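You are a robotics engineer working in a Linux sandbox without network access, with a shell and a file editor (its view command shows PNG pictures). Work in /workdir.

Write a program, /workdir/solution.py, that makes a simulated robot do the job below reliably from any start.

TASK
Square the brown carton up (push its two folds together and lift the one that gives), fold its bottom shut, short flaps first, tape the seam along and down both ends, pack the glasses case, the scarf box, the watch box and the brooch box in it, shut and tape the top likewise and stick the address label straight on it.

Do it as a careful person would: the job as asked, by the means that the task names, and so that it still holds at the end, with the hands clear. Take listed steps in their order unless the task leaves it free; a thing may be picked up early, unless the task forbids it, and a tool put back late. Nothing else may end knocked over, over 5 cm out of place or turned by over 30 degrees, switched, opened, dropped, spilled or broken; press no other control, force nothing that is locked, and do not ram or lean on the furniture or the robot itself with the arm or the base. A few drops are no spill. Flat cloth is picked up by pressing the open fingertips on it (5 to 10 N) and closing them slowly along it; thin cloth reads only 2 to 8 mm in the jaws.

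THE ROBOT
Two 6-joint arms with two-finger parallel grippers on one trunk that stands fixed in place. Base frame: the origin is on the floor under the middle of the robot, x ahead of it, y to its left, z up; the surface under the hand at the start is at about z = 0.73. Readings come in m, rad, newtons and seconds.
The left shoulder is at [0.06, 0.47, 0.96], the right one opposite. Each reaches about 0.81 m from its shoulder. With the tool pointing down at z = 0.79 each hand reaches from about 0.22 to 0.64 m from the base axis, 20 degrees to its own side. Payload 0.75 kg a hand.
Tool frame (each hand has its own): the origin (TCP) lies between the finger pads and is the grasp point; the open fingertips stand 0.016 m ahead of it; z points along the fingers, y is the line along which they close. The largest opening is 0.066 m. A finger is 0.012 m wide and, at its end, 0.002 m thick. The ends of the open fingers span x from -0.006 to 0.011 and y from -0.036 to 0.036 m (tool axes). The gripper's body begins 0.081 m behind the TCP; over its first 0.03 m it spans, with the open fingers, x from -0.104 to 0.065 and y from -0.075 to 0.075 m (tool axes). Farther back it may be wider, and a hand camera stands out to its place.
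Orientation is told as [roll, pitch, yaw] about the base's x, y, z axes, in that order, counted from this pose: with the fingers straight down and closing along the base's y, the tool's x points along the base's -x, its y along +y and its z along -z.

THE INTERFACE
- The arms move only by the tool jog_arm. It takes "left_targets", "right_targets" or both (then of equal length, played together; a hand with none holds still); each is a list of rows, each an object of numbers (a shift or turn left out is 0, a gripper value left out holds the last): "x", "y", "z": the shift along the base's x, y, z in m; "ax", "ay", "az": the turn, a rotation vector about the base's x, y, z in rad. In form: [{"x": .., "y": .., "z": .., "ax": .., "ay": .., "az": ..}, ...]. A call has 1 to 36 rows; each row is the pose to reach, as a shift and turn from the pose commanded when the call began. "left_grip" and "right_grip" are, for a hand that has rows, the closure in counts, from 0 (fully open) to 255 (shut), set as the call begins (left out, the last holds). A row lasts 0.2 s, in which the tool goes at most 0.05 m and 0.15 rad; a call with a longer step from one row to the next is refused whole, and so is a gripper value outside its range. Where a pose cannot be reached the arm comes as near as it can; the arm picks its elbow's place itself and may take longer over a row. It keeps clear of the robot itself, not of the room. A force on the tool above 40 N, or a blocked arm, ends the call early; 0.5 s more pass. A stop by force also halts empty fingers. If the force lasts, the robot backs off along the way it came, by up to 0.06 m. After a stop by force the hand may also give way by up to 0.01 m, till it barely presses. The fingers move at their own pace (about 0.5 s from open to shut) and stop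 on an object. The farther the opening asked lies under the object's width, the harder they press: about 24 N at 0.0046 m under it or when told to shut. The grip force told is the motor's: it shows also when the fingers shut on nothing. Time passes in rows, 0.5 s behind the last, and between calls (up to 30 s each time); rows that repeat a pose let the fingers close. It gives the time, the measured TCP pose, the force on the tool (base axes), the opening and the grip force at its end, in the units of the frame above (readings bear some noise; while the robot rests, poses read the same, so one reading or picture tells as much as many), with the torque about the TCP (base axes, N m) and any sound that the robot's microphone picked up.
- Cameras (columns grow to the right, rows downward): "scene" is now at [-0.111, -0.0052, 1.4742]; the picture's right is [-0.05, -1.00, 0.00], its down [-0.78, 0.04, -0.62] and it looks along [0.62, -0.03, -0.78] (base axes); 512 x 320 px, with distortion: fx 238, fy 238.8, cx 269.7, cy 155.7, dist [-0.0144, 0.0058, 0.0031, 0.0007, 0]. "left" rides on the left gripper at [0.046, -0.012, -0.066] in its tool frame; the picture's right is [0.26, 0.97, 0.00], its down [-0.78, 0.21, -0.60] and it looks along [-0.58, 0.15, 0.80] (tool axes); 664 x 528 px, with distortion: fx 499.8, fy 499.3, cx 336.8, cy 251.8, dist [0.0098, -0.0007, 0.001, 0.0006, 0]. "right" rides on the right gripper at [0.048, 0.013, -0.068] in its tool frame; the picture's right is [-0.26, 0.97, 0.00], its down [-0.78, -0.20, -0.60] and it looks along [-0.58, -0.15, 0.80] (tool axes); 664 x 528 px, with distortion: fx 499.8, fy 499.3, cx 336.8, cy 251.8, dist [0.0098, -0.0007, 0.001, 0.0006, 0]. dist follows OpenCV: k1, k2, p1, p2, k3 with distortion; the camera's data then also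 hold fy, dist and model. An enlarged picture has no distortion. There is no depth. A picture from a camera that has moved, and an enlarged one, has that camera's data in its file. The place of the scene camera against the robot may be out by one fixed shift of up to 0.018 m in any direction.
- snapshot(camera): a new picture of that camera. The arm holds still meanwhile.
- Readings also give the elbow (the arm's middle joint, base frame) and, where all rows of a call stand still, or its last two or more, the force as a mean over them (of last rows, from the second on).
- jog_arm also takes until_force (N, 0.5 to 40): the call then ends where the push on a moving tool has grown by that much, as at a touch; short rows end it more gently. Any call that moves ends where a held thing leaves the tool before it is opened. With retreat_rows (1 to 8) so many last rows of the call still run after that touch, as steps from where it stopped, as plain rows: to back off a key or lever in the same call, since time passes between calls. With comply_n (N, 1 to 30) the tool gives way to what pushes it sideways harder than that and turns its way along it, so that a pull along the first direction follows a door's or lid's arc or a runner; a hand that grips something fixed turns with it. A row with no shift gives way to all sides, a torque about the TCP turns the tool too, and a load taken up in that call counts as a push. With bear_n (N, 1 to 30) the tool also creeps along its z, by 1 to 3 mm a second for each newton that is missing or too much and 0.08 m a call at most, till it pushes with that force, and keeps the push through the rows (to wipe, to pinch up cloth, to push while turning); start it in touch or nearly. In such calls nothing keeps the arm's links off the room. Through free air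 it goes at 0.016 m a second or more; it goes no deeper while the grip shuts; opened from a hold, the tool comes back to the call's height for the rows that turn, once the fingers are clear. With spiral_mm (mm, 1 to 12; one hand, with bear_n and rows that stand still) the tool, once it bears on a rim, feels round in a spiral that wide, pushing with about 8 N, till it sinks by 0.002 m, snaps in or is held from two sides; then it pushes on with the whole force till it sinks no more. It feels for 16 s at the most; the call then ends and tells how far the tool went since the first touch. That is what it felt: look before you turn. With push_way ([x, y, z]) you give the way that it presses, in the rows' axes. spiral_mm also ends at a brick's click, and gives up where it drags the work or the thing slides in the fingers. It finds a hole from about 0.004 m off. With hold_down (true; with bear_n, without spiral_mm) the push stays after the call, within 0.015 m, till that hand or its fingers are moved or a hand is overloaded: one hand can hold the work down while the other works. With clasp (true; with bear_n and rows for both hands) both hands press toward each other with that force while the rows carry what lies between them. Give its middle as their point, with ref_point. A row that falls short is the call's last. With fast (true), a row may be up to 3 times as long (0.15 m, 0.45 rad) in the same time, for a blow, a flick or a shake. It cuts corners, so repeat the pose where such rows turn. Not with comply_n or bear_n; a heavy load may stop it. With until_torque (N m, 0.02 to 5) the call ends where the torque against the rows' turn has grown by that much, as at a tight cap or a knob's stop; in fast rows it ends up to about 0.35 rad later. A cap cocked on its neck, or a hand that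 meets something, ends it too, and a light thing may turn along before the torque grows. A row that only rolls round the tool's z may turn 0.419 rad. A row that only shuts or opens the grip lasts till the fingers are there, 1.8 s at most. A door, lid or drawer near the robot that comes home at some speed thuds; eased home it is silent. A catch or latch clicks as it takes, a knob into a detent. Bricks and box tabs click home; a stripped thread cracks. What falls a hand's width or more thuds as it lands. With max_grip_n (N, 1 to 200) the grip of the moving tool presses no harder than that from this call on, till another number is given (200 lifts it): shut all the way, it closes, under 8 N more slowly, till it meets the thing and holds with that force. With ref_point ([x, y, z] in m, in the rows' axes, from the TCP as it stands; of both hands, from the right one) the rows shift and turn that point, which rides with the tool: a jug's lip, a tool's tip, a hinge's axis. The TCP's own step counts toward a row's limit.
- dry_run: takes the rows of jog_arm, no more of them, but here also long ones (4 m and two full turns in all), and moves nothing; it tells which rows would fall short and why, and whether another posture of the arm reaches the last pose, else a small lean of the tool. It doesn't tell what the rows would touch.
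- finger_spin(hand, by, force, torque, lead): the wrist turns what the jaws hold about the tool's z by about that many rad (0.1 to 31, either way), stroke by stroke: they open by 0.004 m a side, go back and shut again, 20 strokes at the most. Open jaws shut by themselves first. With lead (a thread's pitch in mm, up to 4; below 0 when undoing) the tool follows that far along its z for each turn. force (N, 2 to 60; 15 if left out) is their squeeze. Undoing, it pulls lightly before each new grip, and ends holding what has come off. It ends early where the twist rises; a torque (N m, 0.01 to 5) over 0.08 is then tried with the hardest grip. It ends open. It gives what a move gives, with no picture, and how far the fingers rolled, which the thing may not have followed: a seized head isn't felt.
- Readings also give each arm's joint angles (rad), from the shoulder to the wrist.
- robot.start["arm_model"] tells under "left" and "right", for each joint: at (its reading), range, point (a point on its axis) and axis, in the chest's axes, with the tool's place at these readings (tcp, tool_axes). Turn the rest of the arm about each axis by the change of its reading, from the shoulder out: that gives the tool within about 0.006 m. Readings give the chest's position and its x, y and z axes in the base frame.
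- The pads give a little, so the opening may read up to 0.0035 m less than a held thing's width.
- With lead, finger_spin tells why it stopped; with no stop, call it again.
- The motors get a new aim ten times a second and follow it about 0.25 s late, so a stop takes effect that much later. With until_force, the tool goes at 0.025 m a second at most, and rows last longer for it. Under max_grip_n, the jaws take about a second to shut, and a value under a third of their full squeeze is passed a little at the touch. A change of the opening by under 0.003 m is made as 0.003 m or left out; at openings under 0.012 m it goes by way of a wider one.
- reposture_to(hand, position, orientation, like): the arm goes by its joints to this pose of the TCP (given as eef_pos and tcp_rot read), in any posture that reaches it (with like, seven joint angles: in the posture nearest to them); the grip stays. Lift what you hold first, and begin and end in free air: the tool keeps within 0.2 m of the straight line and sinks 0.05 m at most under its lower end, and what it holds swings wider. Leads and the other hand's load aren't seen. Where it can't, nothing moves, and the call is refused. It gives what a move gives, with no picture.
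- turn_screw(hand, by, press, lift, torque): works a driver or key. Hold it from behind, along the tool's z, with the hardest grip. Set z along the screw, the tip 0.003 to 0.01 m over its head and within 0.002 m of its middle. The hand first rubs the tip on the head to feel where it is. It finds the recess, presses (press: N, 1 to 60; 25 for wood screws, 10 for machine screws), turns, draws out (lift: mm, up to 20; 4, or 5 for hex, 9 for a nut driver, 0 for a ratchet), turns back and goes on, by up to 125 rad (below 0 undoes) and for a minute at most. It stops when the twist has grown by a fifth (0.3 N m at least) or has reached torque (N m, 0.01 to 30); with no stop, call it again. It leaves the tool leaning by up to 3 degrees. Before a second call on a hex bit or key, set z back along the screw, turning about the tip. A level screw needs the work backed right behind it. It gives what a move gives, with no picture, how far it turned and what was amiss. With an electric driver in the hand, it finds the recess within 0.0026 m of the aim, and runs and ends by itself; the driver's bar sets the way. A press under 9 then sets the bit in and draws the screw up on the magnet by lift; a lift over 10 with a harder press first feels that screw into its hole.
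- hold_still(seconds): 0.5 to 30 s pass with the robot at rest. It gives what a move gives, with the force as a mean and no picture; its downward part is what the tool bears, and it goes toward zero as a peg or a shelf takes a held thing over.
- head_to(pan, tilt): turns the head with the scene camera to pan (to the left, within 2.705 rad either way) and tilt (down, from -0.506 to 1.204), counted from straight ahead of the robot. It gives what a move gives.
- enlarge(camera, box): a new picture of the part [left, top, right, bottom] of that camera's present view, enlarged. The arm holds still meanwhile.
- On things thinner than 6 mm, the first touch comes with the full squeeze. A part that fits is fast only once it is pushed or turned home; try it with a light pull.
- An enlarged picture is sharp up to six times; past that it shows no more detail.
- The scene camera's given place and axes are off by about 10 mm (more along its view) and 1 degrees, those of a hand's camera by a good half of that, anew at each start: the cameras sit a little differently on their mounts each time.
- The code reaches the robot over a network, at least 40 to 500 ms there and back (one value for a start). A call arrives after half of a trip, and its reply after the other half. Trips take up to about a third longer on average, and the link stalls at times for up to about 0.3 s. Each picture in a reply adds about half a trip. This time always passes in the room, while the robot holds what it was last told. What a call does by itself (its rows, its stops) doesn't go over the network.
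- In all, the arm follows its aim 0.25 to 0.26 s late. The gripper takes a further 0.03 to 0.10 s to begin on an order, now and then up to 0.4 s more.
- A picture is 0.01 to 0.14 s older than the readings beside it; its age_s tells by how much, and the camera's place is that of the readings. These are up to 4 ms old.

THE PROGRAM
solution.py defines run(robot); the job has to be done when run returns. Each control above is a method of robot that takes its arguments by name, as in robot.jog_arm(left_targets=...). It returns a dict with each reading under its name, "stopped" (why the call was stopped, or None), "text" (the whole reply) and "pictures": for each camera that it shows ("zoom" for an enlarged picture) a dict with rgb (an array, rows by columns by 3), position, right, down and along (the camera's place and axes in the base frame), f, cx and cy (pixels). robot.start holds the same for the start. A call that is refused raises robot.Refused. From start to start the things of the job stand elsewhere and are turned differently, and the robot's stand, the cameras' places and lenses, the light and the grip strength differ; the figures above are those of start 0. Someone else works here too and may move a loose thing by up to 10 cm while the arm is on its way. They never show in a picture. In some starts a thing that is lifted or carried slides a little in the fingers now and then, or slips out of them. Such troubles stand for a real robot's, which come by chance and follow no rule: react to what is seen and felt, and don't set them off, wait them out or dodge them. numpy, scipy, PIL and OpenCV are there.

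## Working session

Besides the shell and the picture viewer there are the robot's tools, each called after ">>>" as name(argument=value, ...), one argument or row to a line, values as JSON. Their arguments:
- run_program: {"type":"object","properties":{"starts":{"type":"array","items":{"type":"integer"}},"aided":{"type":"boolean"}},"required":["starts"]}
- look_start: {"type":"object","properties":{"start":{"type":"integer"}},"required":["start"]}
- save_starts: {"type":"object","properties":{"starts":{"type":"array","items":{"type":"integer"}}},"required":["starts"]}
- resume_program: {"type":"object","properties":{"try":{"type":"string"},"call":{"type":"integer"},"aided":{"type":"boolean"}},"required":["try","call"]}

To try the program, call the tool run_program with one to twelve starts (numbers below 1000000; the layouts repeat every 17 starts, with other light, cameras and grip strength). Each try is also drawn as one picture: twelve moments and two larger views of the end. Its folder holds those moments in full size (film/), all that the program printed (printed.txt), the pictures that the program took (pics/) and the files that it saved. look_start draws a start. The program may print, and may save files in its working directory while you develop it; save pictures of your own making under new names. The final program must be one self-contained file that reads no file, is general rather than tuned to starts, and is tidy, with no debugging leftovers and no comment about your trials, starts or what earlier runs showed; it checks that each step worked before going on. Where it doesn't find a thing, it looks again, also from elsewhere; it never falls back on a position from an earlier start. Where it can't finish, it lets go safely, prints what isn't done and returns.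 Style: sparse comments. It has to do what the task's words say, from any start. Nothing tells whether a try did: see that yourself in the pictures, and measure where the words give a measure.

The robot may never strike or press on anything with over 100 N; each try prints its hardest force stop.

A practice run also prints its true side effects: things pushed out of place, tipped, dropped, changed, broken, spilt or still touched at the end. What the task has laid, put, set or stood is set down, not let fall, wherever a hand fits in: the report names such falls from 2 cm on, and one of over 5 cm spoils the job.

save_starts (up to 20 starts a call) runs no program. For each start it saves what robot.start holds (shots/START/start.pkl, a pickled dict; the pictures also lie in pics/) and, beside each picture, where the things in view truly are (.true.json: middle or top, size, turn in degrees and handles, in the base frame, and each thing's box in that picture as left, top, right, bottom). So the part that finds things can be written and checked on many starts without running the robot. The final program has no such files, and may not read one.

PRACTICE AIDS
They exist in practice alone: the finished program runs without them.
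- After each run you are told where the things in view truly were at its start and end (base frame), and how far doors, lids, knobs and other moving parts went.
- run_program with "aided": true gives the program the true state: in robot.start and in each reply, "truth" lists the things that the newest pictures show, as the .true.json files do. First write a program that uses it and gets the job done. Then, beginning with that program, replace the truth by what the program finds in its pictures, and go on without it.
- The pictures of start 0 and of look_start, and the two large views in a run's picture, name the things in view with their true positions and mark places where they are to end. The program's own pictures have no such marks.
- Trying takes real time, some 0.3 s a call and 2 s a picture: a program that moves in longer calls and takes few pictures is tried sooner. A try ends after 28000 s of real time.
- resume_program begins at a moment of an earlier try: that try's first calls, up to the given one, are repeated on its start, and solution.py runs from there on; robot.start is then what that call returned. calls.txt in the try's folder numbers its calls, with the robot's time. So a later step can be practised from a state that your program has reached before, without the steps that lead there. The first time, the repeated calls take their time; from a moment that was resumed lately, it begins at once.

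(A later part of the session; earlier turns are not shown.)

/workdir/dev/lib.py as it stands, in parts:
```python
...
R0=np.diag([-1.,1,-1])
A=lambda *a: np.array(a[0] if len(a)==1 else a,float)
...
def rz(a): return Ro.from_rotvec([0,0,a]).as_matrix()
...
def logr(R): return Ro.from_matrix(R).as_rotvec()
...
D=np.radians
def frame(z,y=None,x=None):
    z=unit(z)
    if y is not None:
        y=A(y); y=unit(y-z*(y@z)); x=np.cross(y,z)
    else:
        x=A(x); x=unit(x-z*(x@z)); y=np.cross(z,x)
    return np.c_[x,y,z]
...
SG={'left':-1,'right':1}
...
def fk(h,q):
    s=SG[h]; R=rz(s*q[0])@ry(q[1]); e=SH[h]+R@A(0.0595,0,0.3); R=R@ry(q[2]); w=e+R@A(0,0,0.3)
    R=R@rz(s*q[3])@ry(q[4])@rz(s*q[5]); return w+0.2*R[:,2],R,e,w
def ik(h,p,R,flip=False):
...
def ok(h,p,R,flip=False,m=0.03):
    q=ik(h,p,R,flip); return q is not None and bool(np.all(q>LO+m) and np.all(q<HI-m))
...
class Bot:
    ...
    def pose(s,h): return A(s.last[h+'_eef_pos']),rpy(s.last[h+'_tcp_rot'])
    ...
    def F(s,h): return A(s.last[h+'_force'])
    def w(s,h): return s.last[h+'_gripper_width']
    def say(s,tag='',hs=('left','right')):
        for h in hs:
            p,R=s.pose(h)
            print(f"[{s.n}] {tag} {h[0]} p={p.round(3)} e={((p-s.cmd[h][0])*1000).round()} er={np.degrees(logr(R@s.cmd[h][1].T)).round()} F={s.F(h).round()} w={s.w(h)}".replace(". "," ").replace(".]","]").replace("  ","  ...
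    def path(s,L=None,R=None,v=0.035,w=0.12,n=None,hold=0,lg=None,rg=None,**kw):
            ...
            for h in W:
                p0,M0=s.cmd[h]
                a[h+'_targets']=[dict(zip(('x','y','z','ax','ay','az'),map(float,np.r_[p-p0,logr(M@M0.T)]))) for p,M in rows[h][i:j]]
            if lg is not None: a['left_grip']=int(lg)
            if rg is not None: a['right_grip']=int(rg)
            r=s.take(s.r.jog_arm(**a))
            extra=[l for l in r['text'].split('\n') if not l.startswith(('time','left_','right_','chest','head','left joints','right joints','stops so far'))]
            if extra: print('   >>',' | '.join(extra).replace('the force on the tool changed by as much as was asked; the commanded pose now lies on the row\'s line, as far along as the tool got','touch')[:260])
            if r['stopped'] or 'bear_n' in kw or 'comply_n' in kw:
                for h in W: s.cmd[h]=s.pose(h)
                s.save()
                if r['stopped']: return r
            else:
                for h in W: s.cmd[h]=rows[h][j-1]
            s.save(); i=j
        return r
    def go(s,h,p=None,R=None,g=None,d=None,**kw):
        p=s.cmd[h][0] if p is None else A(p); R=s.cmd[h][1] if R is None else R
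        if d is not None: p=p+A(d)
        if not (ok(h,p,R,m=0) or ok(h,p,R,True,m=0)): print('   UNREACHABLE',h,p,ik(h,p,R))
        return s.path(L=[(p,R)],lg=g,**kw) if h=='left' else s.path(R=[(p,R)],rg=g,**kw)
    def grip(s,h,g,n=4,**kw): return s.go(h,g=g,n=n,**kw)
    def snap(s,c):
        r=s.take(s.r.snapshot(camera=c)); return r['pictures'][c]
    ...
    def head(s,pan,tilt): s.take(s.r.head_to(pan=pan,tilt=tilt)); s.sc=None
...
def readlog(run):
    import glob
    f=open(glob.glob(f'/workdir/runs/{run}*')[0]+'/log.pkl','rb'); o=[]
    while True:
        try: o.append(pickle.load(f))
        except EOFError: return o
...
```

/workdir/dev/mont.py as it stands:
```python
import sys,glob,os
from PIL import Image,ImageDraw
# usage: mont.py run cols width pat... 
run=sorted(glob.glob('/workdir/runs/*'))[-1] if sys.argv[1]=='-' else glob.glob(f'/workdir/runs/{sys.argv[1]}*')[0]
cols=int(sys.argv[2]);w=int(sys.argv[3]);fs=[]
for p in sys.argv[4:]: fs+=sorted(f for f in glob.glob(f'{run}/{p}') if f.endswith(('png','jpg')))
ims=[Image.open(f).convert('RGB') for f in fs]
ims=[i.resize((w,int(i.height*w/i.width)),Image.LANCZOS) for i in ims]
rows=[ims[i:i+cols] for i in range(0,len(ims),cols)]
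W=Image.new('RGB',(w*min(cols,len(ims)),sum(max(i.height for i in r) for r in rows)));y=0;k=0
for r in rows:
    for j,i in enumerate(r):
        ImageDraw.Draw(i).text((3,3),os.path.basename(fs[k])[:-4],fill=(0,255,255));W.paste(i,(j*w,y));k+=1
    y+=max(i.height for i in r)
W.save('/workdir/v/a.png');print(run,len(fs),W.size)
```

>>> resume_program(
  try="runs/015_start1",
  call=46,
  aided=true,
)

```text
start 1: the program ran to its end; ended at 76 s after 15 calls; force stops 0; side effects: none; picture: runs/019_start1/film.png
truly, at the start (base frame, m): brown carton middle [0.437, -0.145, 0.732], turned -90.0 degrees; glasses case middle [0.403, 0.105, 0.748], turned -89.0 degrees; brown carton inside top [0.392, -0.145, 0.818], turned -90.0 degrees; scarf box middle [0.487, 0.105, 0.745], turned -92.0 degrees; watch box middle [0.303, 0.233, 0.75], turned -132.0 degrees; brooch box middle [0.282, 0.145, 0.744], turned -100.0 degrees; address label middle [0.6, 0.115, 0.805], turned -90.0 degrees; brown carton back bottom flap middle [0.343, -0.315, 0.742], turned to 0.0 degrees (shut 90.0, open 0.0); brown carton back wall middle [0.437, -0.315, 0.742], turned to 178.0 degrees (shut 90.0, open 0.0); brown carton front bottom flap middle [0.343, -0.145, 0.732], turned to 0.0 degrees (shut 90.0, open 0.0); brown carton left bottom flap middle [0.347, -0.11, 0.739], turned to 0.0 degrees (shut 90.0, open 0.0); brown carton left wall middle [0.437, -0.11, 0.739], turned to 2.0 degrees (shut 90.0, open 0.0); brown carton back top flap middle [0.531, -0.315, 0.742], turned to 0.0 degrees (shut 90.0, open 0.0); brown carton front top flap middle [0.531, -0.145, 0.732], turned to 0.0 degrees (shut 90.0, open 0.0); brown carton left top flap middle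 [0.527, -0.11, 0.739], turned to 0.0 degrees (shut 90.0, open 0.0); red tape gun middle [0.451, -0.566, 0.759], turned 10.0 degrees
truly, at the end (base frame, m): brown carton middle [0.438, -0.143, 0.732], turned -88.0 degrees; glasses case middle [0.4, 0.114, 0.748], turned -90.0 degrees; scarf box middle [0.487, 0.105, 0.745], turned -92.0 degrees; watch box middle [0.303, 0.233, 0.75], turned -132.0 degrees; brooch box middle [0.282, 0.145, 0.744], turned -100.0 degrees; address label middle [0.6, 0.115, 0.805], turned -90.0 degrees; brown carton right wall middle [0.441, -0.268, 0.819], turned to 88.2 degrees (shut 90.0, open 0.0); brown carton right bottom flap middle [0.351, -0.27, 0.818], turned to 0.0 degrees (shut 90.0, open 0.0); brown carton right top flap middle [0.531, -0.265, 0.818], turned to -0.0 degrees (shut 90.0, open 0.0); brown carton left wall middle [0.435, -0.024, 0.819], turned to 88.2 degrees (shut 90.0, open 0.0); brown carton left bottom flap middle [0.345, -0.026, 0.819], turned to -0.0 degrees (shut 90.0, open 0.0); brown carton left top flap middle [0.525, -0.023, 0.819], turned to 1.3 degrees (shut 90.0, open 0.0); brown carton back wall middle [0.438, -0.148, 0.905], turned to 91.8 degrees (shut 90.0, open 0.0); brown carton back bottom flap middle [0.344, -0.151, 0.905], turned to 0.0 degrees (shut 90.0, open 0.0); brown carton back top flap middle [0.532, -0.146, 0.905], turned to 0.0 degrees (shut 90.0, open 0.0); red tape gun middle [0.451, -0.566, 0.759], turned 10.0 degrees
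truly, parts that move: brown carton back bottom flap turns from 90 (shut) to 0 (open) degrees: 0 at the start, 0 to 0 on the way, 0 at the end; brown carton back wall turns from 90 (shut) to 0 (open) degrees: 178 at the start, 91.8 to 178 on the way, 91.8 at the end; brown carton front bottom flap turns from 90 (shut) to 0 (open) degrees: 0 at the start, 0 to 0.1 on the way, 0.1 at the end; brown carton left bottom flap turns from 90 (shut) to 0 (open) degrees: 0 at the start, 0 to 0 on the way, -0 at the end; brown carton left wall turns from 90 (shut) to 0 (open) degrees: 2 at the start, 2 to 88.2 on the way, 88.2 at the end; brown carton back top flap turns from 90 (shut) to 0 (open) degrees: 0 at the start, 0 to 0 on the way, 0 at the end; brown carton front top flap turns from 90 (shut) to 0 (open) degrees: 0 at the start, 0 to 0 on the way, 0 at the end; brown carton left top flap turns from 90 (shut) to 0 (open) degrees: 0 at the start, 0 to 1.3 on the way, 1.3 at the end
row 1: joint 5 at its end (1 is at the shoulder); short by 0.002 m and 0.052 rad)
   pre c=[ 0.438 -0.146  0.819] long=[-0.03  1.    0.01] up=[1.   0.03 0.  ] wall 88 B -0 0 ? 0 T 1 -0 ? 0
[7] pre l p=[0.432 0.117 0.99 ] e=[ -2 88 147] er=[19 41 29] F=[1 1 2] w=0.0449
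[7] pre r p=[ 0.439 -0.35  0.966] e=[ -3 -29 123] er=[ -0 -46 99] F=[-1 -0 1] w=0.045
 left min [  39.   49.   86.  110.   51. -137.] max [  39.   49.   86.  110.   51. -137.] step 
 right min [   1.   39.  111.   82.   77. -149.] max [   1.   39.  111.   82.   77. -149.] step 
   >> right hand out of reach, approached as far as the arm can: row 5 (row 5: joint 5 at its end (1 is at the shoulder); short by 0.009 m and 0.0 rad)
   clasp c=[ 0.438 -0.146  0.819] long=[-0.03  1.    0.01] up=[1.   0.03 0.  ] wall 88 B -0 0 ? 0 T 1 -0 ? 0
[9] clasp l p=[0.429 0.076 0.984] e=[ -6 98 141] er=[19 42 28] F=[-4 4 0] w=0.0449
[9] clasp r p=[ 0.435 -0.318 0.964] e=[ -7 -48 121] er=[ 0 -45 99] F=[-6 -2 -0] w=0.045
 left min [  37.   45.   82.  103.   50. -134.] max [ 39.  48.  87. 118.  64. -50.] step 14.0
 right min [  -1.   31.  110.   80.   78. -145.] max [  1.  36. 113.  89.  91. -59.] step 12.0
   >> right hand out of reach, approached as far as the arm can: row 1 (row 1: joint 5 at its end (1 is at the shoulder); short by 0.012 m and 0.0 rad)
   up c=[ 0.438 -0.146  0.819] long=[-0.03  1.    0.01] up=[1.   0.03 0.  ] wall 88 B -0 0 ? 0 T 1 -0 ? 0
[11] up l p=[0.432 0.075 0.991] e=[ -8 101 81] er=[ 42 -40 -7] F=[-1 0 -2] w=0.0449
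[11] up r p=[ 0.435 -0.317 0.964] e=[ -5 -43 54] er=[ 74 -120  93] F=[-4 -0 -1] w=0.045
 left min [ 38.  54.  83. 120.  65. -54.] max [ 38.  54.  83. 120.  65. -54.] step 
 right min [ -1.  44. 111.  89.  90. -64.] max [ -1.  44. 111.  89.  90. -64.] step 
   down c=[ 0.438 -0.146  0.819] long=[-0.03  1.    0.01] up=[1.   0.03 0.  ] wall 88 B -0 0 0 0 T 1 -0 ? 0
[13] down l p=[0.432 0.074 0.961] e=[ -8 100 95] er=[ 41 -41 -6] F=[ 2 -0 2] w=0.0449
[13] down r p=[ 0.436 -0.316 0.926] e=[ -5 -42 60] er=[ 73 -121  93] F=[2 0 2] w=0.045
 left min [ 33.  51.  92. 117.  71. -57.] max [ 33.  51.  92. 117.  71. -57.] step 
 right min [ -8.  44. 110.  82.  94. -64.] max [ -8.  44. 110.  82.  94. -64.] step 
   free c=[ 0.438 -0.146  0.819] long=[-0.03  1.    0.01] up=[1.   0.03 0.  ] wall 88 B -0 0 ? 0 T 1 -0 ? 0
[15] free l p=[0.433 0.125 0.951] e=[-7 99 85] er=[ 41 -40 -6] F=[ 4 -3 -2] w=0.0449
[15] free r p=[ 0.434 -0.367 0.915] e=[ -6 -41 49] er=[ 75 -120  92] F=[ 8 0 -0] w=0.045
```

```bash
cd /workdir; cat > dev/last.sh <<'E'
#!/bin/bash
# last.sh N cols width [pattern] : montage of the last N pictures of the newest run
r=$(ls -d /workdir/runs/* | tail -1)
python3 /workdir/dev/mont.py - $2 $3 $(ls $r/pics | grep "${4:-zoom}.*png" | sort -n | tail -$1 | sed 's|^|pics/|')
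E
chmod +x dev/last.sh; dev/last.sh 5 3 430
```

```text
/workdir/runs/019_start1 5 (1290, 536)
```

View /workdir/v/a.png

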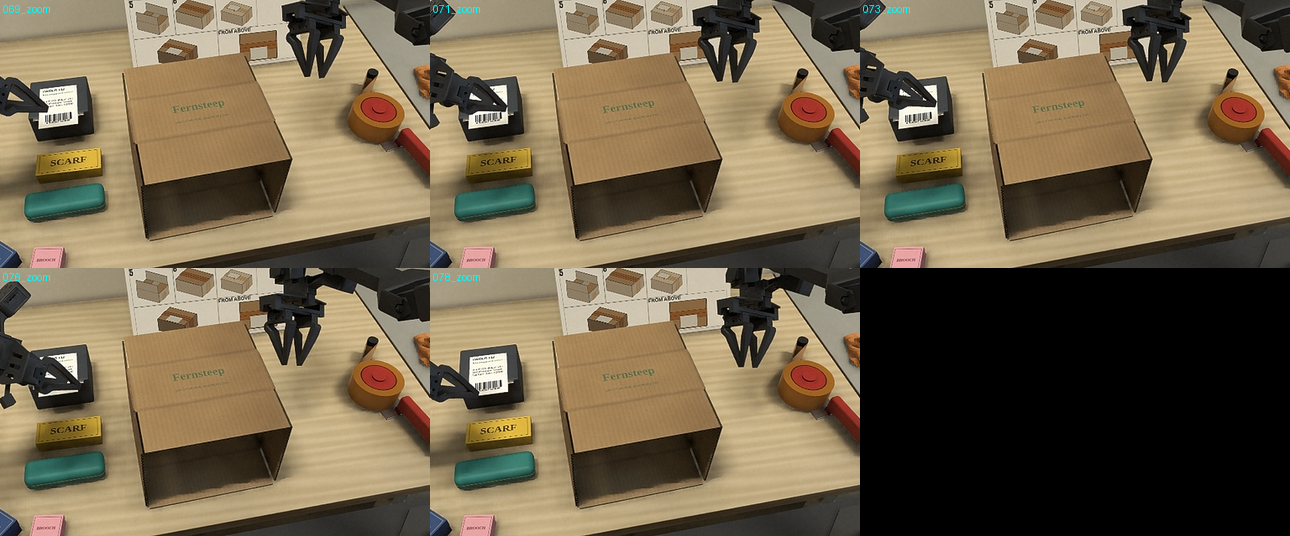

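```bash
cd /workdir; python3 - <<'E'
import json,glob,pickle
for f in sorted(glob.glob('shots/1/pics/*.true.json')):
    if 'scene' in f: continue
    t=json.load(open(f)); print(f)
    for x in (t if isinstance(t,list) else t['things']): print('  ',{k:v for k,v in x.items() if k in('name','centre','size','yaw','box')})
s=pickle.load(open('shots/1/start.pkl','rb')); print(s.keys()); print(s['arm_model']['right'])
print({k:v for k,v in s['pictures']['right'].items() if k!='rgb'})
E
python3 - <<'E'
import sys; sys.path.insert(0,'/workdir/dev')
from lib import *
L=readlog('019'); r=L[-1][1]; print(r.keys()); print(r['text'][:1500]); print([x for x in L[0][1].get('truth',[])][:1])
E
```

```text
shots/1/pics/000_left.true.json
   {'name': 'brown carton', 'centre': [0.437, -0.145, 0.732], 'size': [0.24, 0.101, 0.004], 'yaw': -90.0, 'box': [147, 89, 162, 202]}
   {'name': 'glasses case', 'centre': [0.403, 0.105, 0.748], 'size': [0.145, 0.05, 0.036], 'yaw': -89.0, 'box': [222, 97, 406, 179]}
   {'name': 'brown carton inside', 'size': [0.228, 0.158], 'yaw': -90.0}
   {'name': 'scarf box', 'centre': [0.487, 0.105, 0.745], 'size': [0.125, 0.052, 0.03], 'yaw': -92.0, 'box': [231, 181, 378, 262]}
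   {'name': 'watch box', 'centre': [0.303, 0.233, 0.75], 'size': [0.066, 0.054, 0.04], 'yaw': -132.0, 'box': [450, -27, 576, 102]}
   {'name': 'brooch box', 'centre': [0.282, 0.145, 0.744], 'size': [0.05, 0.05, 0.028], 'yaw': -100.0, 'box': [348, -27, 442, 34]}
   {'name': 'address label', 'centre': [0.6, 0.115, 0.805], 'size': [0.076, 0.114, 0.0], 'yaw': -90.0, 'box': [258, 309, 349, 394]}
   {'name': 'brown carton back bottom flap', 'centre': [0.343, -0.315, 0.742]}
   {'name': 'brown carton back wall', 'centre': [0.437, -0.315, 0.742]}
   {'name': 'brown carton front bottom flap', 'centre': [0.343, -0.145, 0.732], 'box': [136, -27, 147, 89]}
   {'name': 'brown carton left bottom flap', 'centre': [0.347, -0.11, 0.739], 'box': [-18, -27, 147, 98]}
   {'name': 'brown carton left wall', 'centre': [0.437, -0.11, 0.739], 'box': [-18, 80, 160, 200]}
   {'name': 'brown carton back top flap', 'centre': [0.531, -0.315, 0.742]}
   {'name': 'brown carton front top flap', 'centre': [0.531, -0.145, 0.732], 'box': [156, 201, 164, 273]}
   {'name': 'brown carton left top flap', 'centre': [0.527, -0.11, 0.739], 'box': [113, 199, 162, 272]}
   {'name': 'red tape gun', 'centre': [0.451, -0.566, 0.759], 'size': [0.307, 0.125, 0.058], 'yaw': 10.0}
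shots/1/pics/000_right.true.json
   {'name': 'brown carton', 'centre': [0.437, -0.145, 0.732], 'size': [0.24, 0.101, 0.004], 'yaw': -90.0, 'box': [396, -1, 688, 102]}
   {'name': 'glasses case', 'centre': [0.403, 0.105, 0.748], 'size': [0.145, 0.05, 0.036], 'yaw': -89.0}
   {'name': 'brown carton inside', 'size': [0.228, 0.158], 'yaw': -90.0}
   {'name': 'scarf box', 'centre': [0.487, 0.105, 0.745], 'size': [0.125, 0.052, 0.03], 'yaw': -92.0}
   {'name': 'watch box', 'centre': [0.303, 0.233, 0.75], 'size': [0.066, 0.054, 0.04], 'yaw': -132.0}
   {'name': 'brooch box', 'centre': [0.282, 0.145, 0.744], 'size': [0.05, 0.05, 0.028], 'yaw': -100.0}
   {'name': 'address label', 'centre': [0.6, 0.115, 0.805], 'size': [0.076, 0.114, 0.0], 'yaw': -90.0}
   {'name': 'brown carton back bottom flap', 'centre': [0.343, -0.315, 0.742], 'box': [-18, -27, 391, 112]}
   {'name': 'brown carton back wall', 'centre': [0.437, -0.315, 0.742], 'box': [-10, 0, 425, 255]}
   {'name': 'brown carton front bottom flap', 'centre': [0.343, -0.145, 0.732], 'box': [387, -27, 402, 1]}
   {'name': 'brown carton left bottom flap', 'centre': [0.347, -0.11, 0.739], 'box': [397, -27, 535, 10]}
   {'name': 'brown carton left wall', 'centre': [0.437, -0.11, 0.739], 'box': [399, -28, 693, 167]}
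   {'name': 'brown carton back top flap', 'centre': [0.531, -0.315, 0.742], 'box': [86, 173, 436, 329]}
   {'name': 'brown carton front top flap', 'centre': [0.531, -0.145, 0.732], 'box': [419, 166, 442, 268]}
   {'name': 'brown carton left top flap', 'centre': [0.527, -0.11, 0.739], 'box': [427, 99, 686, 270]}
   {'name': 'red tape gun', 'centre': [0.451, -0.566, 0.759], 'size': [0.307, 0.125, 0.058], 'yaw': 10.0, 'box': [-18, 245, 15, 316]}
dict_keys(['stopped', 'text', 'time', 'left_eef_pos', 'left_tcp_rot', 'left_force', 'left_torque', 'left_gripper_width', 'left_grip_force', 'left_joint angles', 'left_elbow', 'right_eef_pos', 'right_tcp_rot', 'right_force', 'right_torque', 'right_gripper_width', 'right_grip_force', 'right_joint angles', 'right_elbow', 'chest position', 'chest axes', 'head pan, tilt', 'pictures', 'arm_model'])
{'at': [0.62954, 0.19181, 0.0, 1.616, -0.00035, 1.34827, 0.6243], 'range': [[-3.05433, 3.05433], [-1.81514, 1.22173], [0.0, 0.0], [0.03491, 3.10669], [-3.05433, 3.05433], [-1.8326, 2.19911], [-3.05433, 3.05433]], 'point': [[0.06, -0.47, -0.048], [0.06, -0.47, 0.0], [0.06, -0.47, 0.0], [0.1535, -0.4019, 0.2831], [0.3106, -0.2874, 0.2362], [0.3892, -0.2302, 0.2127], [0.388, -0.2311, 0.1079]], 'axis': [[0.0, 0.0, 1.0], [-0.5888, 0.8083, 0.0], [0.0, 0.0, 0.0], [-0.5888, 0.8083, 0.0], [0.7857, 0.5723, -0.2349], [-0.5888, 0.8083, -0.0004], [-0.0116, -0.0089, -0.9999]], 'slides': [False, False, False, False, False, False, False], 'tcp': [0.387, -0.232, 0.013], 'tool_axes': [[-0.9999, -0.0044, 0.0108], [-0.0045, 1.0, -0.0089], [-0.0108, -0.0089, -0.9999]]}
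{'position': array([ 0.3395, -0.2191,  1.0418]), 'right': array([ 0.2516,  0.9678, -0.0123]), 'down': array([ 0.784 , -0.1964,  0.5889]), 'along': array([ 0.5675, -0.1577, -0.8082]), 'f': 499.8, 'cx': 336.8, 'cy': 251.8, 'fy': 499.3, 'dist': array([ 0.0098, -0.0007,  0.001 ,  0.0006,  0.    ]), 'model': 'radial', 'age_s': 0.03}
dict_keys(['stopped', 'text', 'time', 'left_eef_pos', 'left_tcp_rot', 'left_force', 'left_torque', 'left_gripper_width', 'left_grip_force', 'left_joint angles', 'left_elbow', 'right_eef_pos', 'right_tcp_rot', 'right_force', 'right_torque', 'right_gripper_width', 'right_grip_force', 'right_joint angles', 'right_elbow', "left joints allow a turn about the tool's z of", "right joints allow a turn about the tool's z of", 'chest position', 'chest axes', 'head pan, tilt', 'truth'])
time: 74.9
left_eef_pos: [0.4332, 0.1248, 0.9509]
left_tcp_rot: [-0.695, -0.583, -0.403]
left_force: [3.7, -2.6, -1.8]
left_torque: [0.1, -0.09, 0.06]
left_gripper_width: 0.0449
left_grip_force: 0.1
left_joint angles: [0.513, 0.276, 0.0, 1.833, 1.1, 0.724, -0.862]
left_elbow: [0.1809, 0.402, 1.233]
right_eef_pos: [0.434, -0.3671, 0.9154]
right_tcp_rot: [-0.52, -0.668, -2.427]
right_force: [8.1, 0.5, -0.5]
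right_torque: [0.01, 0.13, 0.0]
right_gripper_width: 0.045
right_grip_force: 0.1
right_joint angles: [0.187, 0.728, 0.0, 1.157, 0.182, 2.059, 2.817]
right_elbow: [0.3001, -0.4251, 1.1441]
left joints allow a turn about the tool's z of: [2.094, -3.84]
right joints allow a turn about the tool's z of: [0.175, -5.76]
chest position: [-0.0001, 0.0, 0.9599]
chest axes: [[1.0, 0.0, 0.0], [0.0, 1.0, 0.0], [0.0, 0.0, 1.0]]
head pan, tilt: [-0.202, 0.85]
[{'name': 'brown carton', 'centre': [0.438, -0.143, 0.732], 'size': [0.24, 0.101, 0.004], 'yaw': -88.0, 'tilt': 0, 'foot_top_z': [0.73, 0.733]}]
```

```bash
cd /workdir; python3 - <<'E'
s=open('/workdir/dev/lib.py').read()
s=s.replace("if r['stopped'] or 'bear_n' in kw or 'comply_n' in kw:","short='out of reach' in r['text']\n            if r['stopped'] or short or 'bear_n' in kw or 'comply_n' in kw:").replace("                if r['stopped']: return r\n","                if r['stopped'] or short: return r\n")
s=s.replace("    def grip(s,h,g","""    def jline(s,h,qs,q=None):
        q=ik(h,*s.cmd[h],flip=s.q(h)[4]<0) if q is None else q; W=[]
        for t in qs:
            n=max(1,int(np.ceil(np.abs(t-q).max()/0.09))); W+=[fk(h,q+(t-q)*(i+1)/n)[:2] for i in range(n)]; q=t
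        return W
    def jgo(s,L=None,R=None,**kw):
        W={h:s.jline(h,[ik(h,*x) if len(x)==2 else A(x) for x in t]) for h,t in (('left',L),('right',R)) if t is not None}
        return s.path(L=W.get('left'),R=W.get('right'),v=0.048,w=0.145,**kw)
    def grip(s,h,g""")
open('/workdir/dev/lib.py','w').write(s)
E
cat > dev/cal.py <<'E'
from lib import *
def plan(h,N,seed):
    g=np.random.default_rng(seed); s=-SG[h]; Q=[]
    while len(Q)<N:
        p=A(g.uniform(.3,.55),s*g.uniform(-.15,.3),g.uniform(.92,1.08)); t=D(g.choice([0,30,60,90])); a=-s*D(g.uniform(30,100))
        z=A(np.sin(t)*np.cos(a),np.sin(t)*np.sin(a),-np.cos(t)); R=frame(z,y=g.normal(size=3)); q=ik(h,p,R)
        if ok(h,p,R,m=.1) and q[4]>.4 and q[2]>.45 and abs(q[3])<2.4: Q.append(q)
    O=[Q.pop(int(np.argmin([abs(q[3])+abs(q[5]) for q in Q])))]
    while Q: O.append(Q.pop(int(np.argmin([np.abs(q-O[-1]).max() for q in Q]))))
    return O
def run(robot):
    b=Bot(robot); b.head(0,0.75); b.jgo(R=[(A(.35,-.55,1.05),R0)],L=[(A(.35,.3,1.0),R0)]); b.snap('scene')
    t=b.truth['scarf box']; c=A(t['centre']); y=(D(t['yaw'])+np.pi)%np.pi-np.pi
    R=rz(y)@R0; b.jgo(L=[(c+A(0,0,.09),R)],hold=2); b.snap('left'); b.say()
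    e=b.pose('left')[0]-b.cmd['left'][0]
    b.go('left',c-e+A(0,0,.005),v=.015,hold=2); b.say(); b.grip('left',255); b.snap('scene'); b.say(); out=[]
    def rec():
        b.snap('scene'); t=b.fresh.get('scarf box')
        if t: out.append((b.q('left'),b.pose('left'),b.cmd['left'],t,b.F('left'),b.last['left_torque']))
    rec(); b.go('left',d=(0,0,.22),hold=2); rec()
    for q in plan('left',44,0): b.jgo(L=[q],hold=2); rec()
    pickle.dump(out,open('cal.pkl','wb')); print(len(out),b.w('left'))
E
cat > dev/step.py <<'E'
from cal import run
E
cd dev; python3 - <<'E'
from cal import *
Q=plan('left',44,0); m=9
for a,b in zip(Q,Q[1:]):
    for t in np.linspace(0,1,10): p,R,e,w=fk('left',a+(b-a)*t); m=min(m,p[2],w[2])
print(m)
E
```

```text
0.8647703388977852
```

>>> run_program(
  starts=[1,3],
  aided=true,
)

```text
start 1: the program ran to its end; ended at 186 s after 100 calls; force stops 0; side effects: scarf box broken; scarf box is still touched; picture: runs/020_start1/film.png
truly, at the start (base frame, m): brown carton middle [0.437, -0.145, 0.732], turned -90.0 degrees; glasses case middle [0.403, 0.105, 0.748], turned -89.0 degrees; brown carton inside top [0.392, -0.145, 0.818], turned -90.0 degrees; scarf box middle [0.487, 0.105, 0.745], turned -92.0 degrees; watch box middle [0.303, 0.233, 0.75], turned -132.0 degrees; brooch box middle [0.282, 0.145, 0.744], turned -100.0 degrees; address label middle [0.6, 0.115, 0.805], turned -90.0 degrees; brown carton back bottom flap middle [0.343, -0.315, 0.742], turned to 0.0 degrees (shut 90.0, open 0.0); brown carton back wall middle [0.437, -0.315, 0.742], turned to 178.0 degrees (shut 90.0, open 0.0); brown carton front bottom flap middle [0.343, -0.145, 0.732], turned to 0.0 degrees (shut 90.0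, open 0.0); brown carton left bottom flap middle [0.347, -0.11, 0.739], turned to 0.0 degrees (shut 90.0, open 0.0); brown carton left wall middle [0.437, -0.11, 0.739], turned to 2.0 degrees (shut 90.0, open 0.0); brown carton back top flap middle [0.531, -0.315, 0.742], turned to 0.0 degrees (shut 90.0, open 0.0); brown carton front top flap middle [0.531, -0.145, 0.732], turned to 0.0 degrees (shut 90.0, open 0.0); brown carton left top flap middle [0.527, -0.11, 0.739], turned to 0.0 degrees (shut 90.0, open 0.0); red tape gun middle [0.451, -0.566, 0.759], turned 10.0 degrees
truly, at the end (base frame, m): brown carton middle [0.437, -0.145, 0.732], turned -90.0 degrees; glasses case middle [0.403, 0.105, 0.748], turned -89.0 degrees; brown carton inside top [0.392, -0.145, 0.818], turned -90.0 degrees; scarf box middle [0.3, 0.101, 0.94], turned 19.0 degrees; watch box middle [0.303, 0.233, 0.75], turned -132.0 degrees; brooch box middle [0.282, 0.145, 0.744], turned -100.0 degrees; address label middle [0.6, 0.115, 0.805], turned -90.0 degrees; brown carton left bottom flap middle [0.347, -0.11, 0.739], turned to 0.0 degrees (shut 90.0, open 0.0); red tape gun middle [0.451, -0.566, 0.759], turned 10.0 degrees; brown carton left wall middle [0.437, -0.11, 0.739], turned to 2.0 degrees (shut 90.0, open 0.0); brown carton front bottom flap middle [0.343, -0.145, 0.732], turned to 0.0 degrees (shut 90.0, open 0.0); phone bridge middle [0.517, 0.295, 0.747], turned -90.0 degrees; label feeder middle [0.626, 0.115, 0.767], turned -90.0 degrees; brown carton left top flap middle [0.527, -0.11, 0.739], turned to 0.0 degrees (shut 90.0, open 0.0); brown carton right wall middle [0.437, -0.35, 0.735], turned to 2.0 degrees (shut 90.0, open 0.0); brown carton back bottom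 flap middle [0.343, -0.315, 0.742], turned to 0.0 degrees (shut 90.0, open 0.0)
truly, parts that move: brown carton back bottom flap turns from 90 (shut) to 0 (open) degrees: 0 at the start, 0 to 0 on the way, 0 at the end; brown carton back wall turns from 90 (shut) to 0 (open) degrees: 178 at the start, 178 to 178 on the way, 178 at the end; brown carton front bottom flap turns from 90 (shut) to 0 (open) degrees: 0 at the start, 0 to 0 on the way, 0 at the end; brown carton left bottom flap turns from 90 (shut) to 0 (open) degrees: 0 at the start, 0 to 0 on the way, 0 at the end; brown carton left wall turns from 90 (shut) to 0 (open) degrees: 2 at the start, 2 to 2 on the way, 2 at the end; brown carton back top flap turns from 90 (shut) to 0 (open) degrees: 0 at the start, 0 to 0 on the way, 0 at the end; brown carton front top flap turns from 90 (shut) to 0 (open) degrees: 0 at the start, 0 to 0 on the way, 0 at the end; brown carton left top flap turns from 90 (shut) to 0 (open) degrees: 0 at the start, 0 to 0 on the way, 0 at the end
[5] l p=[0.483 0.108 0.834] e=[-4 3 -1] er=[0 2 0] F=[-7 6 -1] w=0.066
[5] r p=[ 0.352 -0.55  1.05 ] e=[ 2 -0 0] er=[ 1 0 -0] F=[ 4 -2 -0] w=0.066
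[6] l p=[0.479 0.098 0.754] e=[-11 -4  2] er=[-0 2 -0] F=[-6 2 4] w=0.0654
[6] r p=[ 0.352 -0.55  1.05 ] e=[ 2 -0 0] er=[ 1 0 -0] F=[ 3 -1 2] w=0.066
   >> heard: crack
[8] l p=[0.484 0.102 0.753] e=[-7 0 2] er=[-0 2 -0] F=[-2 1 5] w=0.048
[8] r p=[ 0.352 -0.55  1.05 ] e=[2 0 0] er=[ 1 0 -0] F=[ 3 -1 1] w=0.066
46 0.0474

start 3: the program ran to its end; ended at 175 s after 100 calls; force stops 0; side effects: scarf box is still touched; picture: runs/020_start3/film.png
truly, at the start (base frame, m): brown carton middle [0.487, -0.145, 0.732], turned -90.0 degrees; glasses case middle [0.453, 0.105, 0.748], turned -89.0 degrees; brown carton inside top [0.442, -0.145, 0.818], turned -90.0 degrees; scarf box middle [0.537, 0.105, 0.745], turned -92.0 degrees; watch box middle [0.367, 0.055, 0.75], turned -88.0 degrees; brooch box middle [0.39, 0.233, 0.744], turned 113.0 degrees; address label middle [0.65, 0.115, 0.805], turned -90.0 degrees; brown carton front bottom flap middle [0.393, -0.145, 0.732], turned to 0.0 degrees (shut 90.0, open 0.0); brown carton back bottom flap middle [0.393, -0.315, 0.742], turned to 0.0 degrees (shut 90.0, open 0.0); brown carton left bottom flap middle [0.397, -0.11, 0.739], turned to 0.0 degrees (shut 90.0, open 0.0); brown carton back wall middle [0.487, -0.315, 0.742], turned to 178.0 degrees (shut 90.0, open 0.0); brown carton left wall middle [0.487, -0.11, 0.739], turned to 2.0 degrees (shut 90.0, open 0.0); phone bridge middle [0.567, 0.295, 0.747], turned -90.0 degrees; light bar middle [0.567, 0.359, 0.752], turned 0.0 degrees; brown carton front top flap middle [0.581, -0.145, 0.732], turned to 0.0 degrees (shut 90.0, open 0.0); brown carton left top flap middle [0.577, -0.11, 0.739], turned to 0.0 degrees (shut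 90.0, open 0.0)
truly, at the end (base frame, m): brown carton middle [0.487, -0.145, 0.732], turned -90.0 degrees; glasses case middle [0.453, 0.105, 0.748], turned -89.0 degrees; brown carton inside top [0.442, -0.145, 0.818], turned -90.0 degrees; scarf box middle [0.325, 0.097, 0.943], turned 17.0 degrees; watch box middle [0.367, 0.055, 0.75], turned -88.0 degrees; brooch box middle [0.39, 0.233, 0.744], turned 113.0 degrees; address label middle [0.65, 0.115, 0.805], turned -90.0 degrees; brown carton left bottom flap middle [0.397, -0.11, 0.739], turned to 0.0 degrees (shut 90.0, open 0.0); red tape gun middle [0.501, -0.566, 0.759], turned 10.0 degrees; brown carton front bottom flap middle [0.393, -0.145, 0.732], turned to 0.0 degrees (shut 90.0, open 0.0); brown carton left wall middle [0.487, -0.11, 0.739], turned to 2.0 degrees (shut 90.0, open 0.0); brown carton right bottom flap middle [0.397, -0.35, 0.735], turned to -0.0 degrees (shut 90.0, open 0.0); phone bridge middle [0.567, 0.295, 0.747], turned -90.0 degrees; brown carton back bottom flap middle [0.393, -0.315, 0.742], turned to 0.0 degrees (shut 90.0, open 0.0); brown carton right wall middle [0.487, -0.35, 0.735], turned to 2.0 degrees (shut 90.0, open 0.0); brown carton left top flap middle [0.577, -0.11, 0.739], turned to 0.0 degrees (shut 90.0, open 0.0)
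truly, parts that move: brown carton front bottom flap turns from 90 (shut) to 0 (open) degrees: 0 at the start, 0 to 0 on the way, 0 at the end; brown carton back bottom flap turns from 90 (shut) to 0 (open) degrees: 0 at the start, 0 to 0 on the way, 0 at the end; brown carton left bottom flap turns from 90 (shut) to 0 (open) degrees: 0 at the start, 0 to 0 on the way, 0 at the end; brown carton back wall turns from 90 (shut) to 0 (open) degrees: 178 at the start, 178 to 178 on the way, 178 at the end; brown carton left wall turns from 90 (shut) to 0 (open) degrees: 2 at the start, 2 to 2 on the way, 2 at the end; brown carton front top flap turns from 90 (shut) to 0 (open) degrees: 0 at the start, 0 to 0 on the way, 0 at the end; brown carton left top flap turns from 90 (shut) to 0 (open) degrees: 0 at the start, 0 to 0 on the way, 0 at the end; brown carton back top flap turns from 90 (shut) to 0 (open) degrees: 0 at the start, 0 to 0 on the way, 0 at the end
   >> left hand out of reach, approached as far as the arm can: row 18 (row 18: joint 2 at its end (1 is at the shoulder); short by 0.011 m and 0.052 rad)
[5] l p=[0.536 0.109 0.857] e=[0 0 0] er=[0 0 0] F=[-5 3 4] w=0.066
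[5] r p=[ 0.354 -0.546 1.05 ] e=[4 4 0] er=[ 1 0 -0] F=[ 4 -0 0] w=0.066
   UNREACHABLE left [0.537 0.105 0.75 ] [ 0.647   1.2643  0.4531  0.0186  1.4249 -0.9018]
   >> left hand out of reach, approached as far as the arm can: row 8 (row 8: joint 2 at its end (1 is at the shoulder); short by 0.008 m and 0.0 rad)
[6] l p=[0.533 0.103 0.758] e=[0 0 0] er=[0 0 0] F=[-4 2 5] w=0.066
[6] r p=[ 0.354 -0.546 1.05 ] e=[4 4 0] er=[ 1 0 -0] F=[ 3 -1 1] w=0.066
[8] l p=[0.533 0.104 0.755] e=[-0 1 -2] er=[0 0 0] F=[ 3 -2 13] w=0.0498
[8] r p=[ 0.354 -0.546 1.05 ] e=[4 4 0] er=[ 1 1 -0] F=[ 2 -1 -0] w=0.066
   UNREACHABLE left [0.5332 0.103  0.9775] None
   >> left hand out of reach, approached as far as the arm can: row 4 (row 4: the arm is stretched; short by 0.007 m and 0.0 rad)
46 0.0496
```

```bash
cd /workdir; cat > dev/fit1.py <<'E'
import sys; sys.path.insert(0,'/workdir/dev')
from lib import *
from scipy.optimize import least_squares as LS
def grav(h,q):
    # rough gravity torques per joint
    def U(q):
        p,R,e,w=fk(h,q); return 9.81*(0.8*(e[2]+.96)/2+1.0*(e[2]*.55+w[2]*.45)+0.9*(w+R@A(-.01,0,.075))[2])
    return A([(U(q+d)-U(q))/1e-5 for d in np.eye(6)*1e-5])
for run in ('020_start1','020_start3'):
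    o=pickle.load(open(f'/workdir/runs/{run}/cal.pkl','rb')); h='left'
    Q=A([x[0] for x in o]); C=A([x[3]['centre'] for x in o]); G=A([grav(h,q) for q in Q])
    print(run,'fk-read',max(np.abs(fk(h,x[0])[0]-x[1][0]).max() for x in o))
    loc=A([x[1][1].T@(c-x[1][0]) for x,c in zip(o,C)])*1e3
    if run.endswith('1'): print(loc[::3].round())
    def fit(f,n,name):
        def res(x): return np.concatenate([f(x[3:],q,g,x[:3])-c for q,g,c in zip(Q,G,C)])*1e3
        r=LS(res,np.zeros(3+n)+1e-4); print(' ',name,'rms',r.fun.reshape(-1,3).std(0).round(1),'max',np.abs(r.fun).max().round(1),'off',(r.x[:3]*1e3).round(1),np.degrees(r.x[3:]).round(2)); return r
    def P(q,o): p,R,_,_=fk(h,q); return p+R@o
    fit(lambda x,q,g,o:P(q,o),0,'none')
    fit(lambda x,q,g,o:P(q,o)+x,3,'shift')
    fit(lambda x,q,g,o:P(q+np.r_[x,0],o),5,'offsets')
    fit(lambda x,q,g,o:P(q+np.r_[x[:5],0]-np.r_[0,x[5:9],0]*g,o),9,'+flex')
    fit(lambda x,q,g,o:P(q+np.r_[x[:5],0]-np.r_[0,0,0,x[5:7],0]*np.tanh(g/0.05),o),7,'+play')
    r=fit(lambda x,q,g,o:P(q+np.r_[x[:5],0]-np.r_[0,x[5:9],0]*g-np.r_[0,0,0,x[9:11],0]*np.tanh(g/0.05),o),11,'+both')
    print(np.abs(G).max(0))
E
python3 dev/fit1.py
```

```text
020_start1 fk-read 0.0008485680792964523
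[[ 8.  1.  8.]
 [ 9.  2. 11.]
 [ 6. -0.  9.]
 [11. -0. 12.]
 [10.  2.  9.]
 [12. -3. 13.]
 [18.  8. 13.]
 [18. -4. 15.]
 [13. -1. 15.]
 [14.  6. 12.]
 [-1.  7. 13.]
 [ 7.  8. 12.]
 [ 1. -0. 13.]
 [ 8. -2.  9.]
 [ 8. -0. 12.]
 [12. -6.  8.]]
  none rms [4.2 2.1 3.7] max 12.7 off [ 8.8  0.7 11.4] []
  shift rms [4.  3.  2.7] max 9.6 off [8.6 0.9 8.1] [-0.19 -0.15 -0.21]
  offsets rms [0.6 0.4 0.6] max 1.4 off [9.  0.4 9.1] [ 0.78 -0.02  0.06 -2.15 -0.28]
  +flex rms [0.6 0.4 0.6] max 1.4 off [9.  0.4 9.2] [ 0.78 -0.09  0.07 -2.14 -0.3   0.01  0.    0.08  0.09]
  +play rms [0.6 0.4 0.6] max 1.4 off [9.  0.4 9.1] [ 0.78 -0.03  0.05 -2.14 -0.28  0.03  0.02]
  +both rms [0.6 0.4 0.6] max 1.3 off [9.  0.4 9.2] [ 0.78 -0.09  0.07 -2.15 -0.3   0.01  0.   -0.02  0.13  0.04 -0.01]
[ 0.     10.3324  4.564   0.6149  0.5616  0.0882]
020_start3 fk-read 0.0009079866719656771
  none rms [3.5 3.4 4.8] max 10.5 off [ 0.7  0.3 18.2] []
  shift rms [3.5 3.5 4.7] max 10.2 off [ 0.6  0.4 17.9] [-0.11 -0.05 -0.  ]
  offsets rms [1.4 1.7 3.2] max 8.5 off [ 1.   0.1 16.7] [ 0.54  0.36 -0.8  -2.07  0.77]
  +flex rms [1.4 1.7 3. ] max 6.5 off [ 0.8  0.2 16.5] [ 0.54  1.04 -0.93 -2.05  1.18 -0.06 -0.05  0.44  1.  ]
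  +play rms [1.5 1.7 3.1] max 8.2 off [ 0.8  0.2 16.8] [ 0.55  0.32 -0.81 -2.12  0.77 -0.01  0.19]
  +both rms [1.4 1.7 3. ] max 6.5 off [ 0.9  0.2 16.5] [ 0.54  1.05 -1.   -2.06  1.18 -0.07 -0.03  0.71  1.58 -0.12 -0.22]
[ 0.     10.7791  4.5676  0.6169  0.5425  0.0883]
```

```bash
cd /workdir; cat > dev/fit2.py <<'E'
import sys; sys.path.insert(0,'/workdir/dev')
from lib import *
def grav(h,q):
    def U(q):
        p,R,e,w=fk(h,q); return 9.81*(0.8*(e[2]+.96)/2+1.0*(e[2]*.55+w[2]*.45)+0.9*(w+R@A(-.01,0,.075))[2])
    return A([(U(q+d)-U(q))/1e-5 for d in np.eye(6)*1e-5])
for run in ('020_start1','020_start3'):
    o=pickle.load(open(f'/workdir/runs/{run}/cal.pkl','rb'))[2:]; h='left'
    Q=A([x[0] for x in o]); C=A([ik(h,*x[2]) for x in o]); G=A([grav(h,q) for q in Q])[1:]
    E=(Q-C)[1:]*1e3; S=np.sign(np.diff(C,axis=0)); dq=np.abs(np.diff(C,axis=0))
    for j in range(6):
        m=dq[:,j]>0.05; X=np.c_[np.ones(len(S)),S[:,j],G[:,j],S[:,j]*np.abs(G[:,j])][m]
        k=np.linalg.lstsq(X,E[m,j],rcond=1e-6)[0]; print(run,j,'std',E[m,j].std().round(1),'coef',k.round(2),'res',(E[m,j]-X@k).std().round(1))
    print((E*S)[:16].round().T)
E
python3 dev/fit2.py
```

```text
020_start1 0 std 5.8 coef [-1.   -0.99 -0.   -0.  ] res 5.8
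020_start1 1 std 15.6 coef [-20.1   -7.3   -4.09  -0.94] res 9.8
020_start1 2 std 19.9 coef [15.12  3.23  5.95 -2.56] res 18.8
020_start1 3 std 26.6 coef [  2.96  -4.27 -53.28  13.93] res 23.6
020_start1 4 std 23.6 coef [ 14.37  -0.83 -41.34   3.67] res 20.7
020_start1 5 std 24.5 coef [ 11.58  -1.84 299.66  90.48] res 19.9
[[  2. -11.   0.  -3.   0.  -3.  12.  -7.  -5. -15.   2.  -8.  -7. -10.   1.  -1.]
 [-19. -12. -12. -11. -14.  -1. -25.  17.  21. -46. -30.  -3. -18. -30.  -9. -11.]
 [ -3.  -9.  -8.  -5. -25. -20.  -8.  26.  33. -52. -33.  -9.  18. -10.   5. -20.]
 [  1. -17.  -7.  -2.   3. -40.  14. -16. -12. -32.  10.   8.  -9. -34.   7.   4.]
 [ -3. -11.  -2.   1.   5.   1.  13.  40. -56. -59.  39. -31. -41. -30.   1. -12.]
 [ -0.  15.  -7.  -3.  -1.  35.   9.   1.   4. -33.   8.  -8. -14. -33.   2.   2.]]
020_start3 0 std 9.4 coef [-1.47 -2.52  0.   -0.  ] res 9.1
020_start3 1 std 22.8 coef [ 8.13  0.15 -1.9  -1.55] res 20.5
020_start3 2 std 34.7 coef [-49.45  62.57  -1.99 -16.06] res 34.2
020_start3 3 std 43.3 coef [ -5.22  -7.61 -52.38   1.99] res 40.2
020_start3 4 std 40.2 coef [ 26.53   1.38 -54.71  18.34] res 37.7
020_start3 5 std 42.6 coef [  30.11    7.54 -157.73  -44.51] res 41.5
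[[-12.  13. -14.   8. -17.   7. -13.  -5. -15. -15.  11.   1.   6.   2. -14.  -5.]
 [-47. -38.  18. -51.  29.  27. -26.   1.   3. -39. -18. -19. -11. -32.   1. -32.]
 [-62. -51.  37.  58.  58.  40. -18.  16.  14. -37. -30. -26.  -7. -23. -23.  -4.]
 [-47.  44.  28. -21. -24.  26. -28.  -7. -16. -16.  10. -11. -32.  60. -53. -33.]
 [-46. -39.  40.  60. -55. -34. -13.   5. -16. -12.  13.  14.   8.   2. -32. -57.]
 [ 47. -44.  18.   8. -18. -24. -38.  -3.   8. -22.   8.   9. -35.  61.  80.  54.]]
```

```bash
cd /workdir; python3 - <<'E'
import sys; sys.path.insert(0,'/workdir/dev')
from lib import *
o=pickle.load(open('/workdir/runs/020_start1/cal.pkl','rb')); h='left'; pc=None
for x in o[:30]:
    c=ik(h,*x[2]); 
    print(((x[1][0]-x[2][0])*1e3).round(),np.degrees(logr(x[1][1]@x[2][1].T)).round(1),((x[0]-c)*1e3).round(),'' if pc is None else (c-pc).round(1)); pc=c
E
cat runs/020_start1/calls.txt | sed -n '9,30p' | tr '\n' ';'
```

```text
[-7.  0.  2.] [-0.   2.1 -0.3] [ -0.  -4.   0.  26.  30. -16.] 
[-2.  3. -1.] [ 0.1  1.8 -0.3] [ -9.  39. -75.  21.  60.  -9.] [ 0.  -0.1 -0.6  0.   0.7  0. ]
[ 0. -2. -7.] [ 0.3  1.6 -0.4] [ -2.  24. -12.  12.  13. -11.] [-0.1 -0.6  0.9  0.  -0.3  1.2]
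[ 1. -0. -8.] [ 0.5  1.  -0. ] [-2. 19. -3.  1.  3. -0.] [-0.1 -0.2  0.2  0.4 -0.4  0.2]
[ 2.  0. -2.] [ 0.1  1.  -0.1] [-11.  12.  -9.  17.  11. -15.] [ 0.2 -0.4  0.4 -0.3 -0.2 -0. ]
[-2.  1.  2.] [-0.5 -0.  -0.3] [ -0. -12.   8.   7.  -2.  -7.] [-0.   0.2 -0.2 -0.1  0.5  0.3]
[ 1.  1. -5.] [ 0.7  0.7 -0. ] [-3. 11.  5. -2.  1. -3.] [ 0.  -0.1 -0.1  0.   0.2  0.5]
[-4.  2. -1.] [0.1 0.4 0.1] [ -0. -14.  25.   3.  -5.   1.] [-0.1  0.5 -0.5  0.  -0.  -0.5]
[ -3.   1. -10.] [ 0.6  1.3 -0.7] [ -3.  -1.  20.  40.  -1. -35.] [ 0.3  0.3 -0.3 -0.4 -1.  -0.4]
[ 2.  3. -9.] [-0.4  1.6  0.1] [-12.  25.  -8.  14.  13.  -9.] [-0.7 -0.5  0.6  0.9  0.6 -0.9]
[-2.  1.  1.] [0.1 2.  0.3] [ -7.  17. -26.  16.  40.  -1.] [ 0.4  0.2 -0.3 -0.5  0.5 -0.5]
[-2.  4. -1.] [1.9 1.9 0.2] [ -5.  21. -33.  12.  56.  -4.] [ 0.5  0.2 -0.2 -0.  -0.1 -0.5]
[ 3. -1. -9.] [ 2.4  2.3 -0.4] [-15.  46. -52.  32.  59. -33.] [ 0.1 -0.4  0.3 -0.2 -0.4  0.4]
[ 1. -2.  0.] [ 0.7  1.9 -0.2] [ -2.  30. -33.  10.  39.  -8.] [-0.5 -0.3  0.5  0.2  0.3 -0.3]
[-5.  5. -1.] [ 0.5  1.7 -0.7] [-8. -3.  9.  8. 31. -8.] [ 0.   0.6 -0.4  0.5 -0.4  0.3]
[-1.  1. -6.] [ 0.9  1.5 -1.3] [ -7.  18. -18.  -9.  41.  14.] [ 0.3 -0.  -0.1  0.5 -0.4 -0.1]
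[  2.  -1. -15.] [ 1.   1.7 -1.1] [-10.  30. -10.  34.  30. -33.] [ 0.  -0.2  0.2 -0.2 -0.3  0.3]
[-1.  1. -4.] [0.1 1.  0.3] [-1.  9.  5.  7.  1.  2.] [-0.4 -0.2  0.6  0.6  0.5  0.2]
[-3.  0. -2.] [0.3 0.8 0.6] [  1. -11.  20.   4. -12.   2.] [-0.4  0.3 -0.2  0.5  0.3  0.1]
[-3. -0. -2.] [0.3 0.9 0.7] [  6. -11.  23.  12. -11.  -3.] [ 0.3  0.2 -0.3  0.  -0.1  0.3]
[-4.  4. -3.] [0.4 1.  0.3] [  3. -10.  29.  14.   4.  -4.] [ 0.6  0.1 -0.   0.4 -0.2 -0.6]
[ 3.  3. -9.] [-0.4  2.2 -0.6] [ -6.  34. -19.  -5.  19.  22.] [-0.9 -0.3  0.2 -0.7  0.6 -0.9]
[ 1. -1. -5.] [-0.3  1.6 -1.3] [  2.  24. -17.  -8.  16.  20.] [-0.  -0.3  0.2  0.1 -0.1 -0. ]
[-4.  3. -8.] [ 1.8  1.3 -1.4] [ -2.  14. -14. -23.  43.  25.] [ 0.9  0.4 -0.9 -0.7 -0.6 -0.4]
[  5.   2. -16.] [ 0.9  3.  -0.6] [ -6.  58. -51.  -6.  38.  34.] [-0.6 -0.  -0.1  0.1  0.7  0.6]
[-1.  1. -1.] [ 1.4  2.3 -0.3] [  3.  21. -30. -28.  47.  33.] [ 0.1 -0.7  1.1 -0.5 -0.6 -1.1]
[-4.  0.  1.] [ 0.8  1.4 -1. ] [  1.  -5.  -8. -30.  17.  36.] [-0.3  0.4 -0.   0.7  0.2 -0.1]
[ -3.   2. -14.] [0.3 1.7 0.4] [-2. 13. 24.  9. -5. -9.] [ 0.2 -0.  -0.3  0.  -0.3  2.9]
[ -1.  -1. -13.] [0.3 1.8 1. ] [  5.  13.  25.   7. -20.   4.] [-0.  -0.  -0.1 -0.1  0.3  0.2]
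[2. 2. 1.] [1.4 0.  1.2] [ -1. -18.   7. -14. -31.  12.] [0.2 0.2 0.  0.7 0.  0.8]
9 15.2 s snapshot;10 18.1 s jog_arm;11 18.5 s snapshot;12 22.7 s jog_arm;13 23.1 s snapshot;14 25.5 s jog_arm;15 25.9 s snapshot;16 28.3 s jog_arm;17 28.7 s snapshot;18 31.3 s jog_arm;19 31.7 s snapshot;20 34.4 s jog_arm;21 34.7 s snapshot;22 37.4 s jog_arm;23 37.7 s snapshot;24 41.6 s jog_arm;25 41.9 s snapshot;26 45.6 s jog_arm;27 46.0 s snapshot;28 49.8 s jog_arm;29 50.2 s snapshot;30 54.0 s jog_arm;
```

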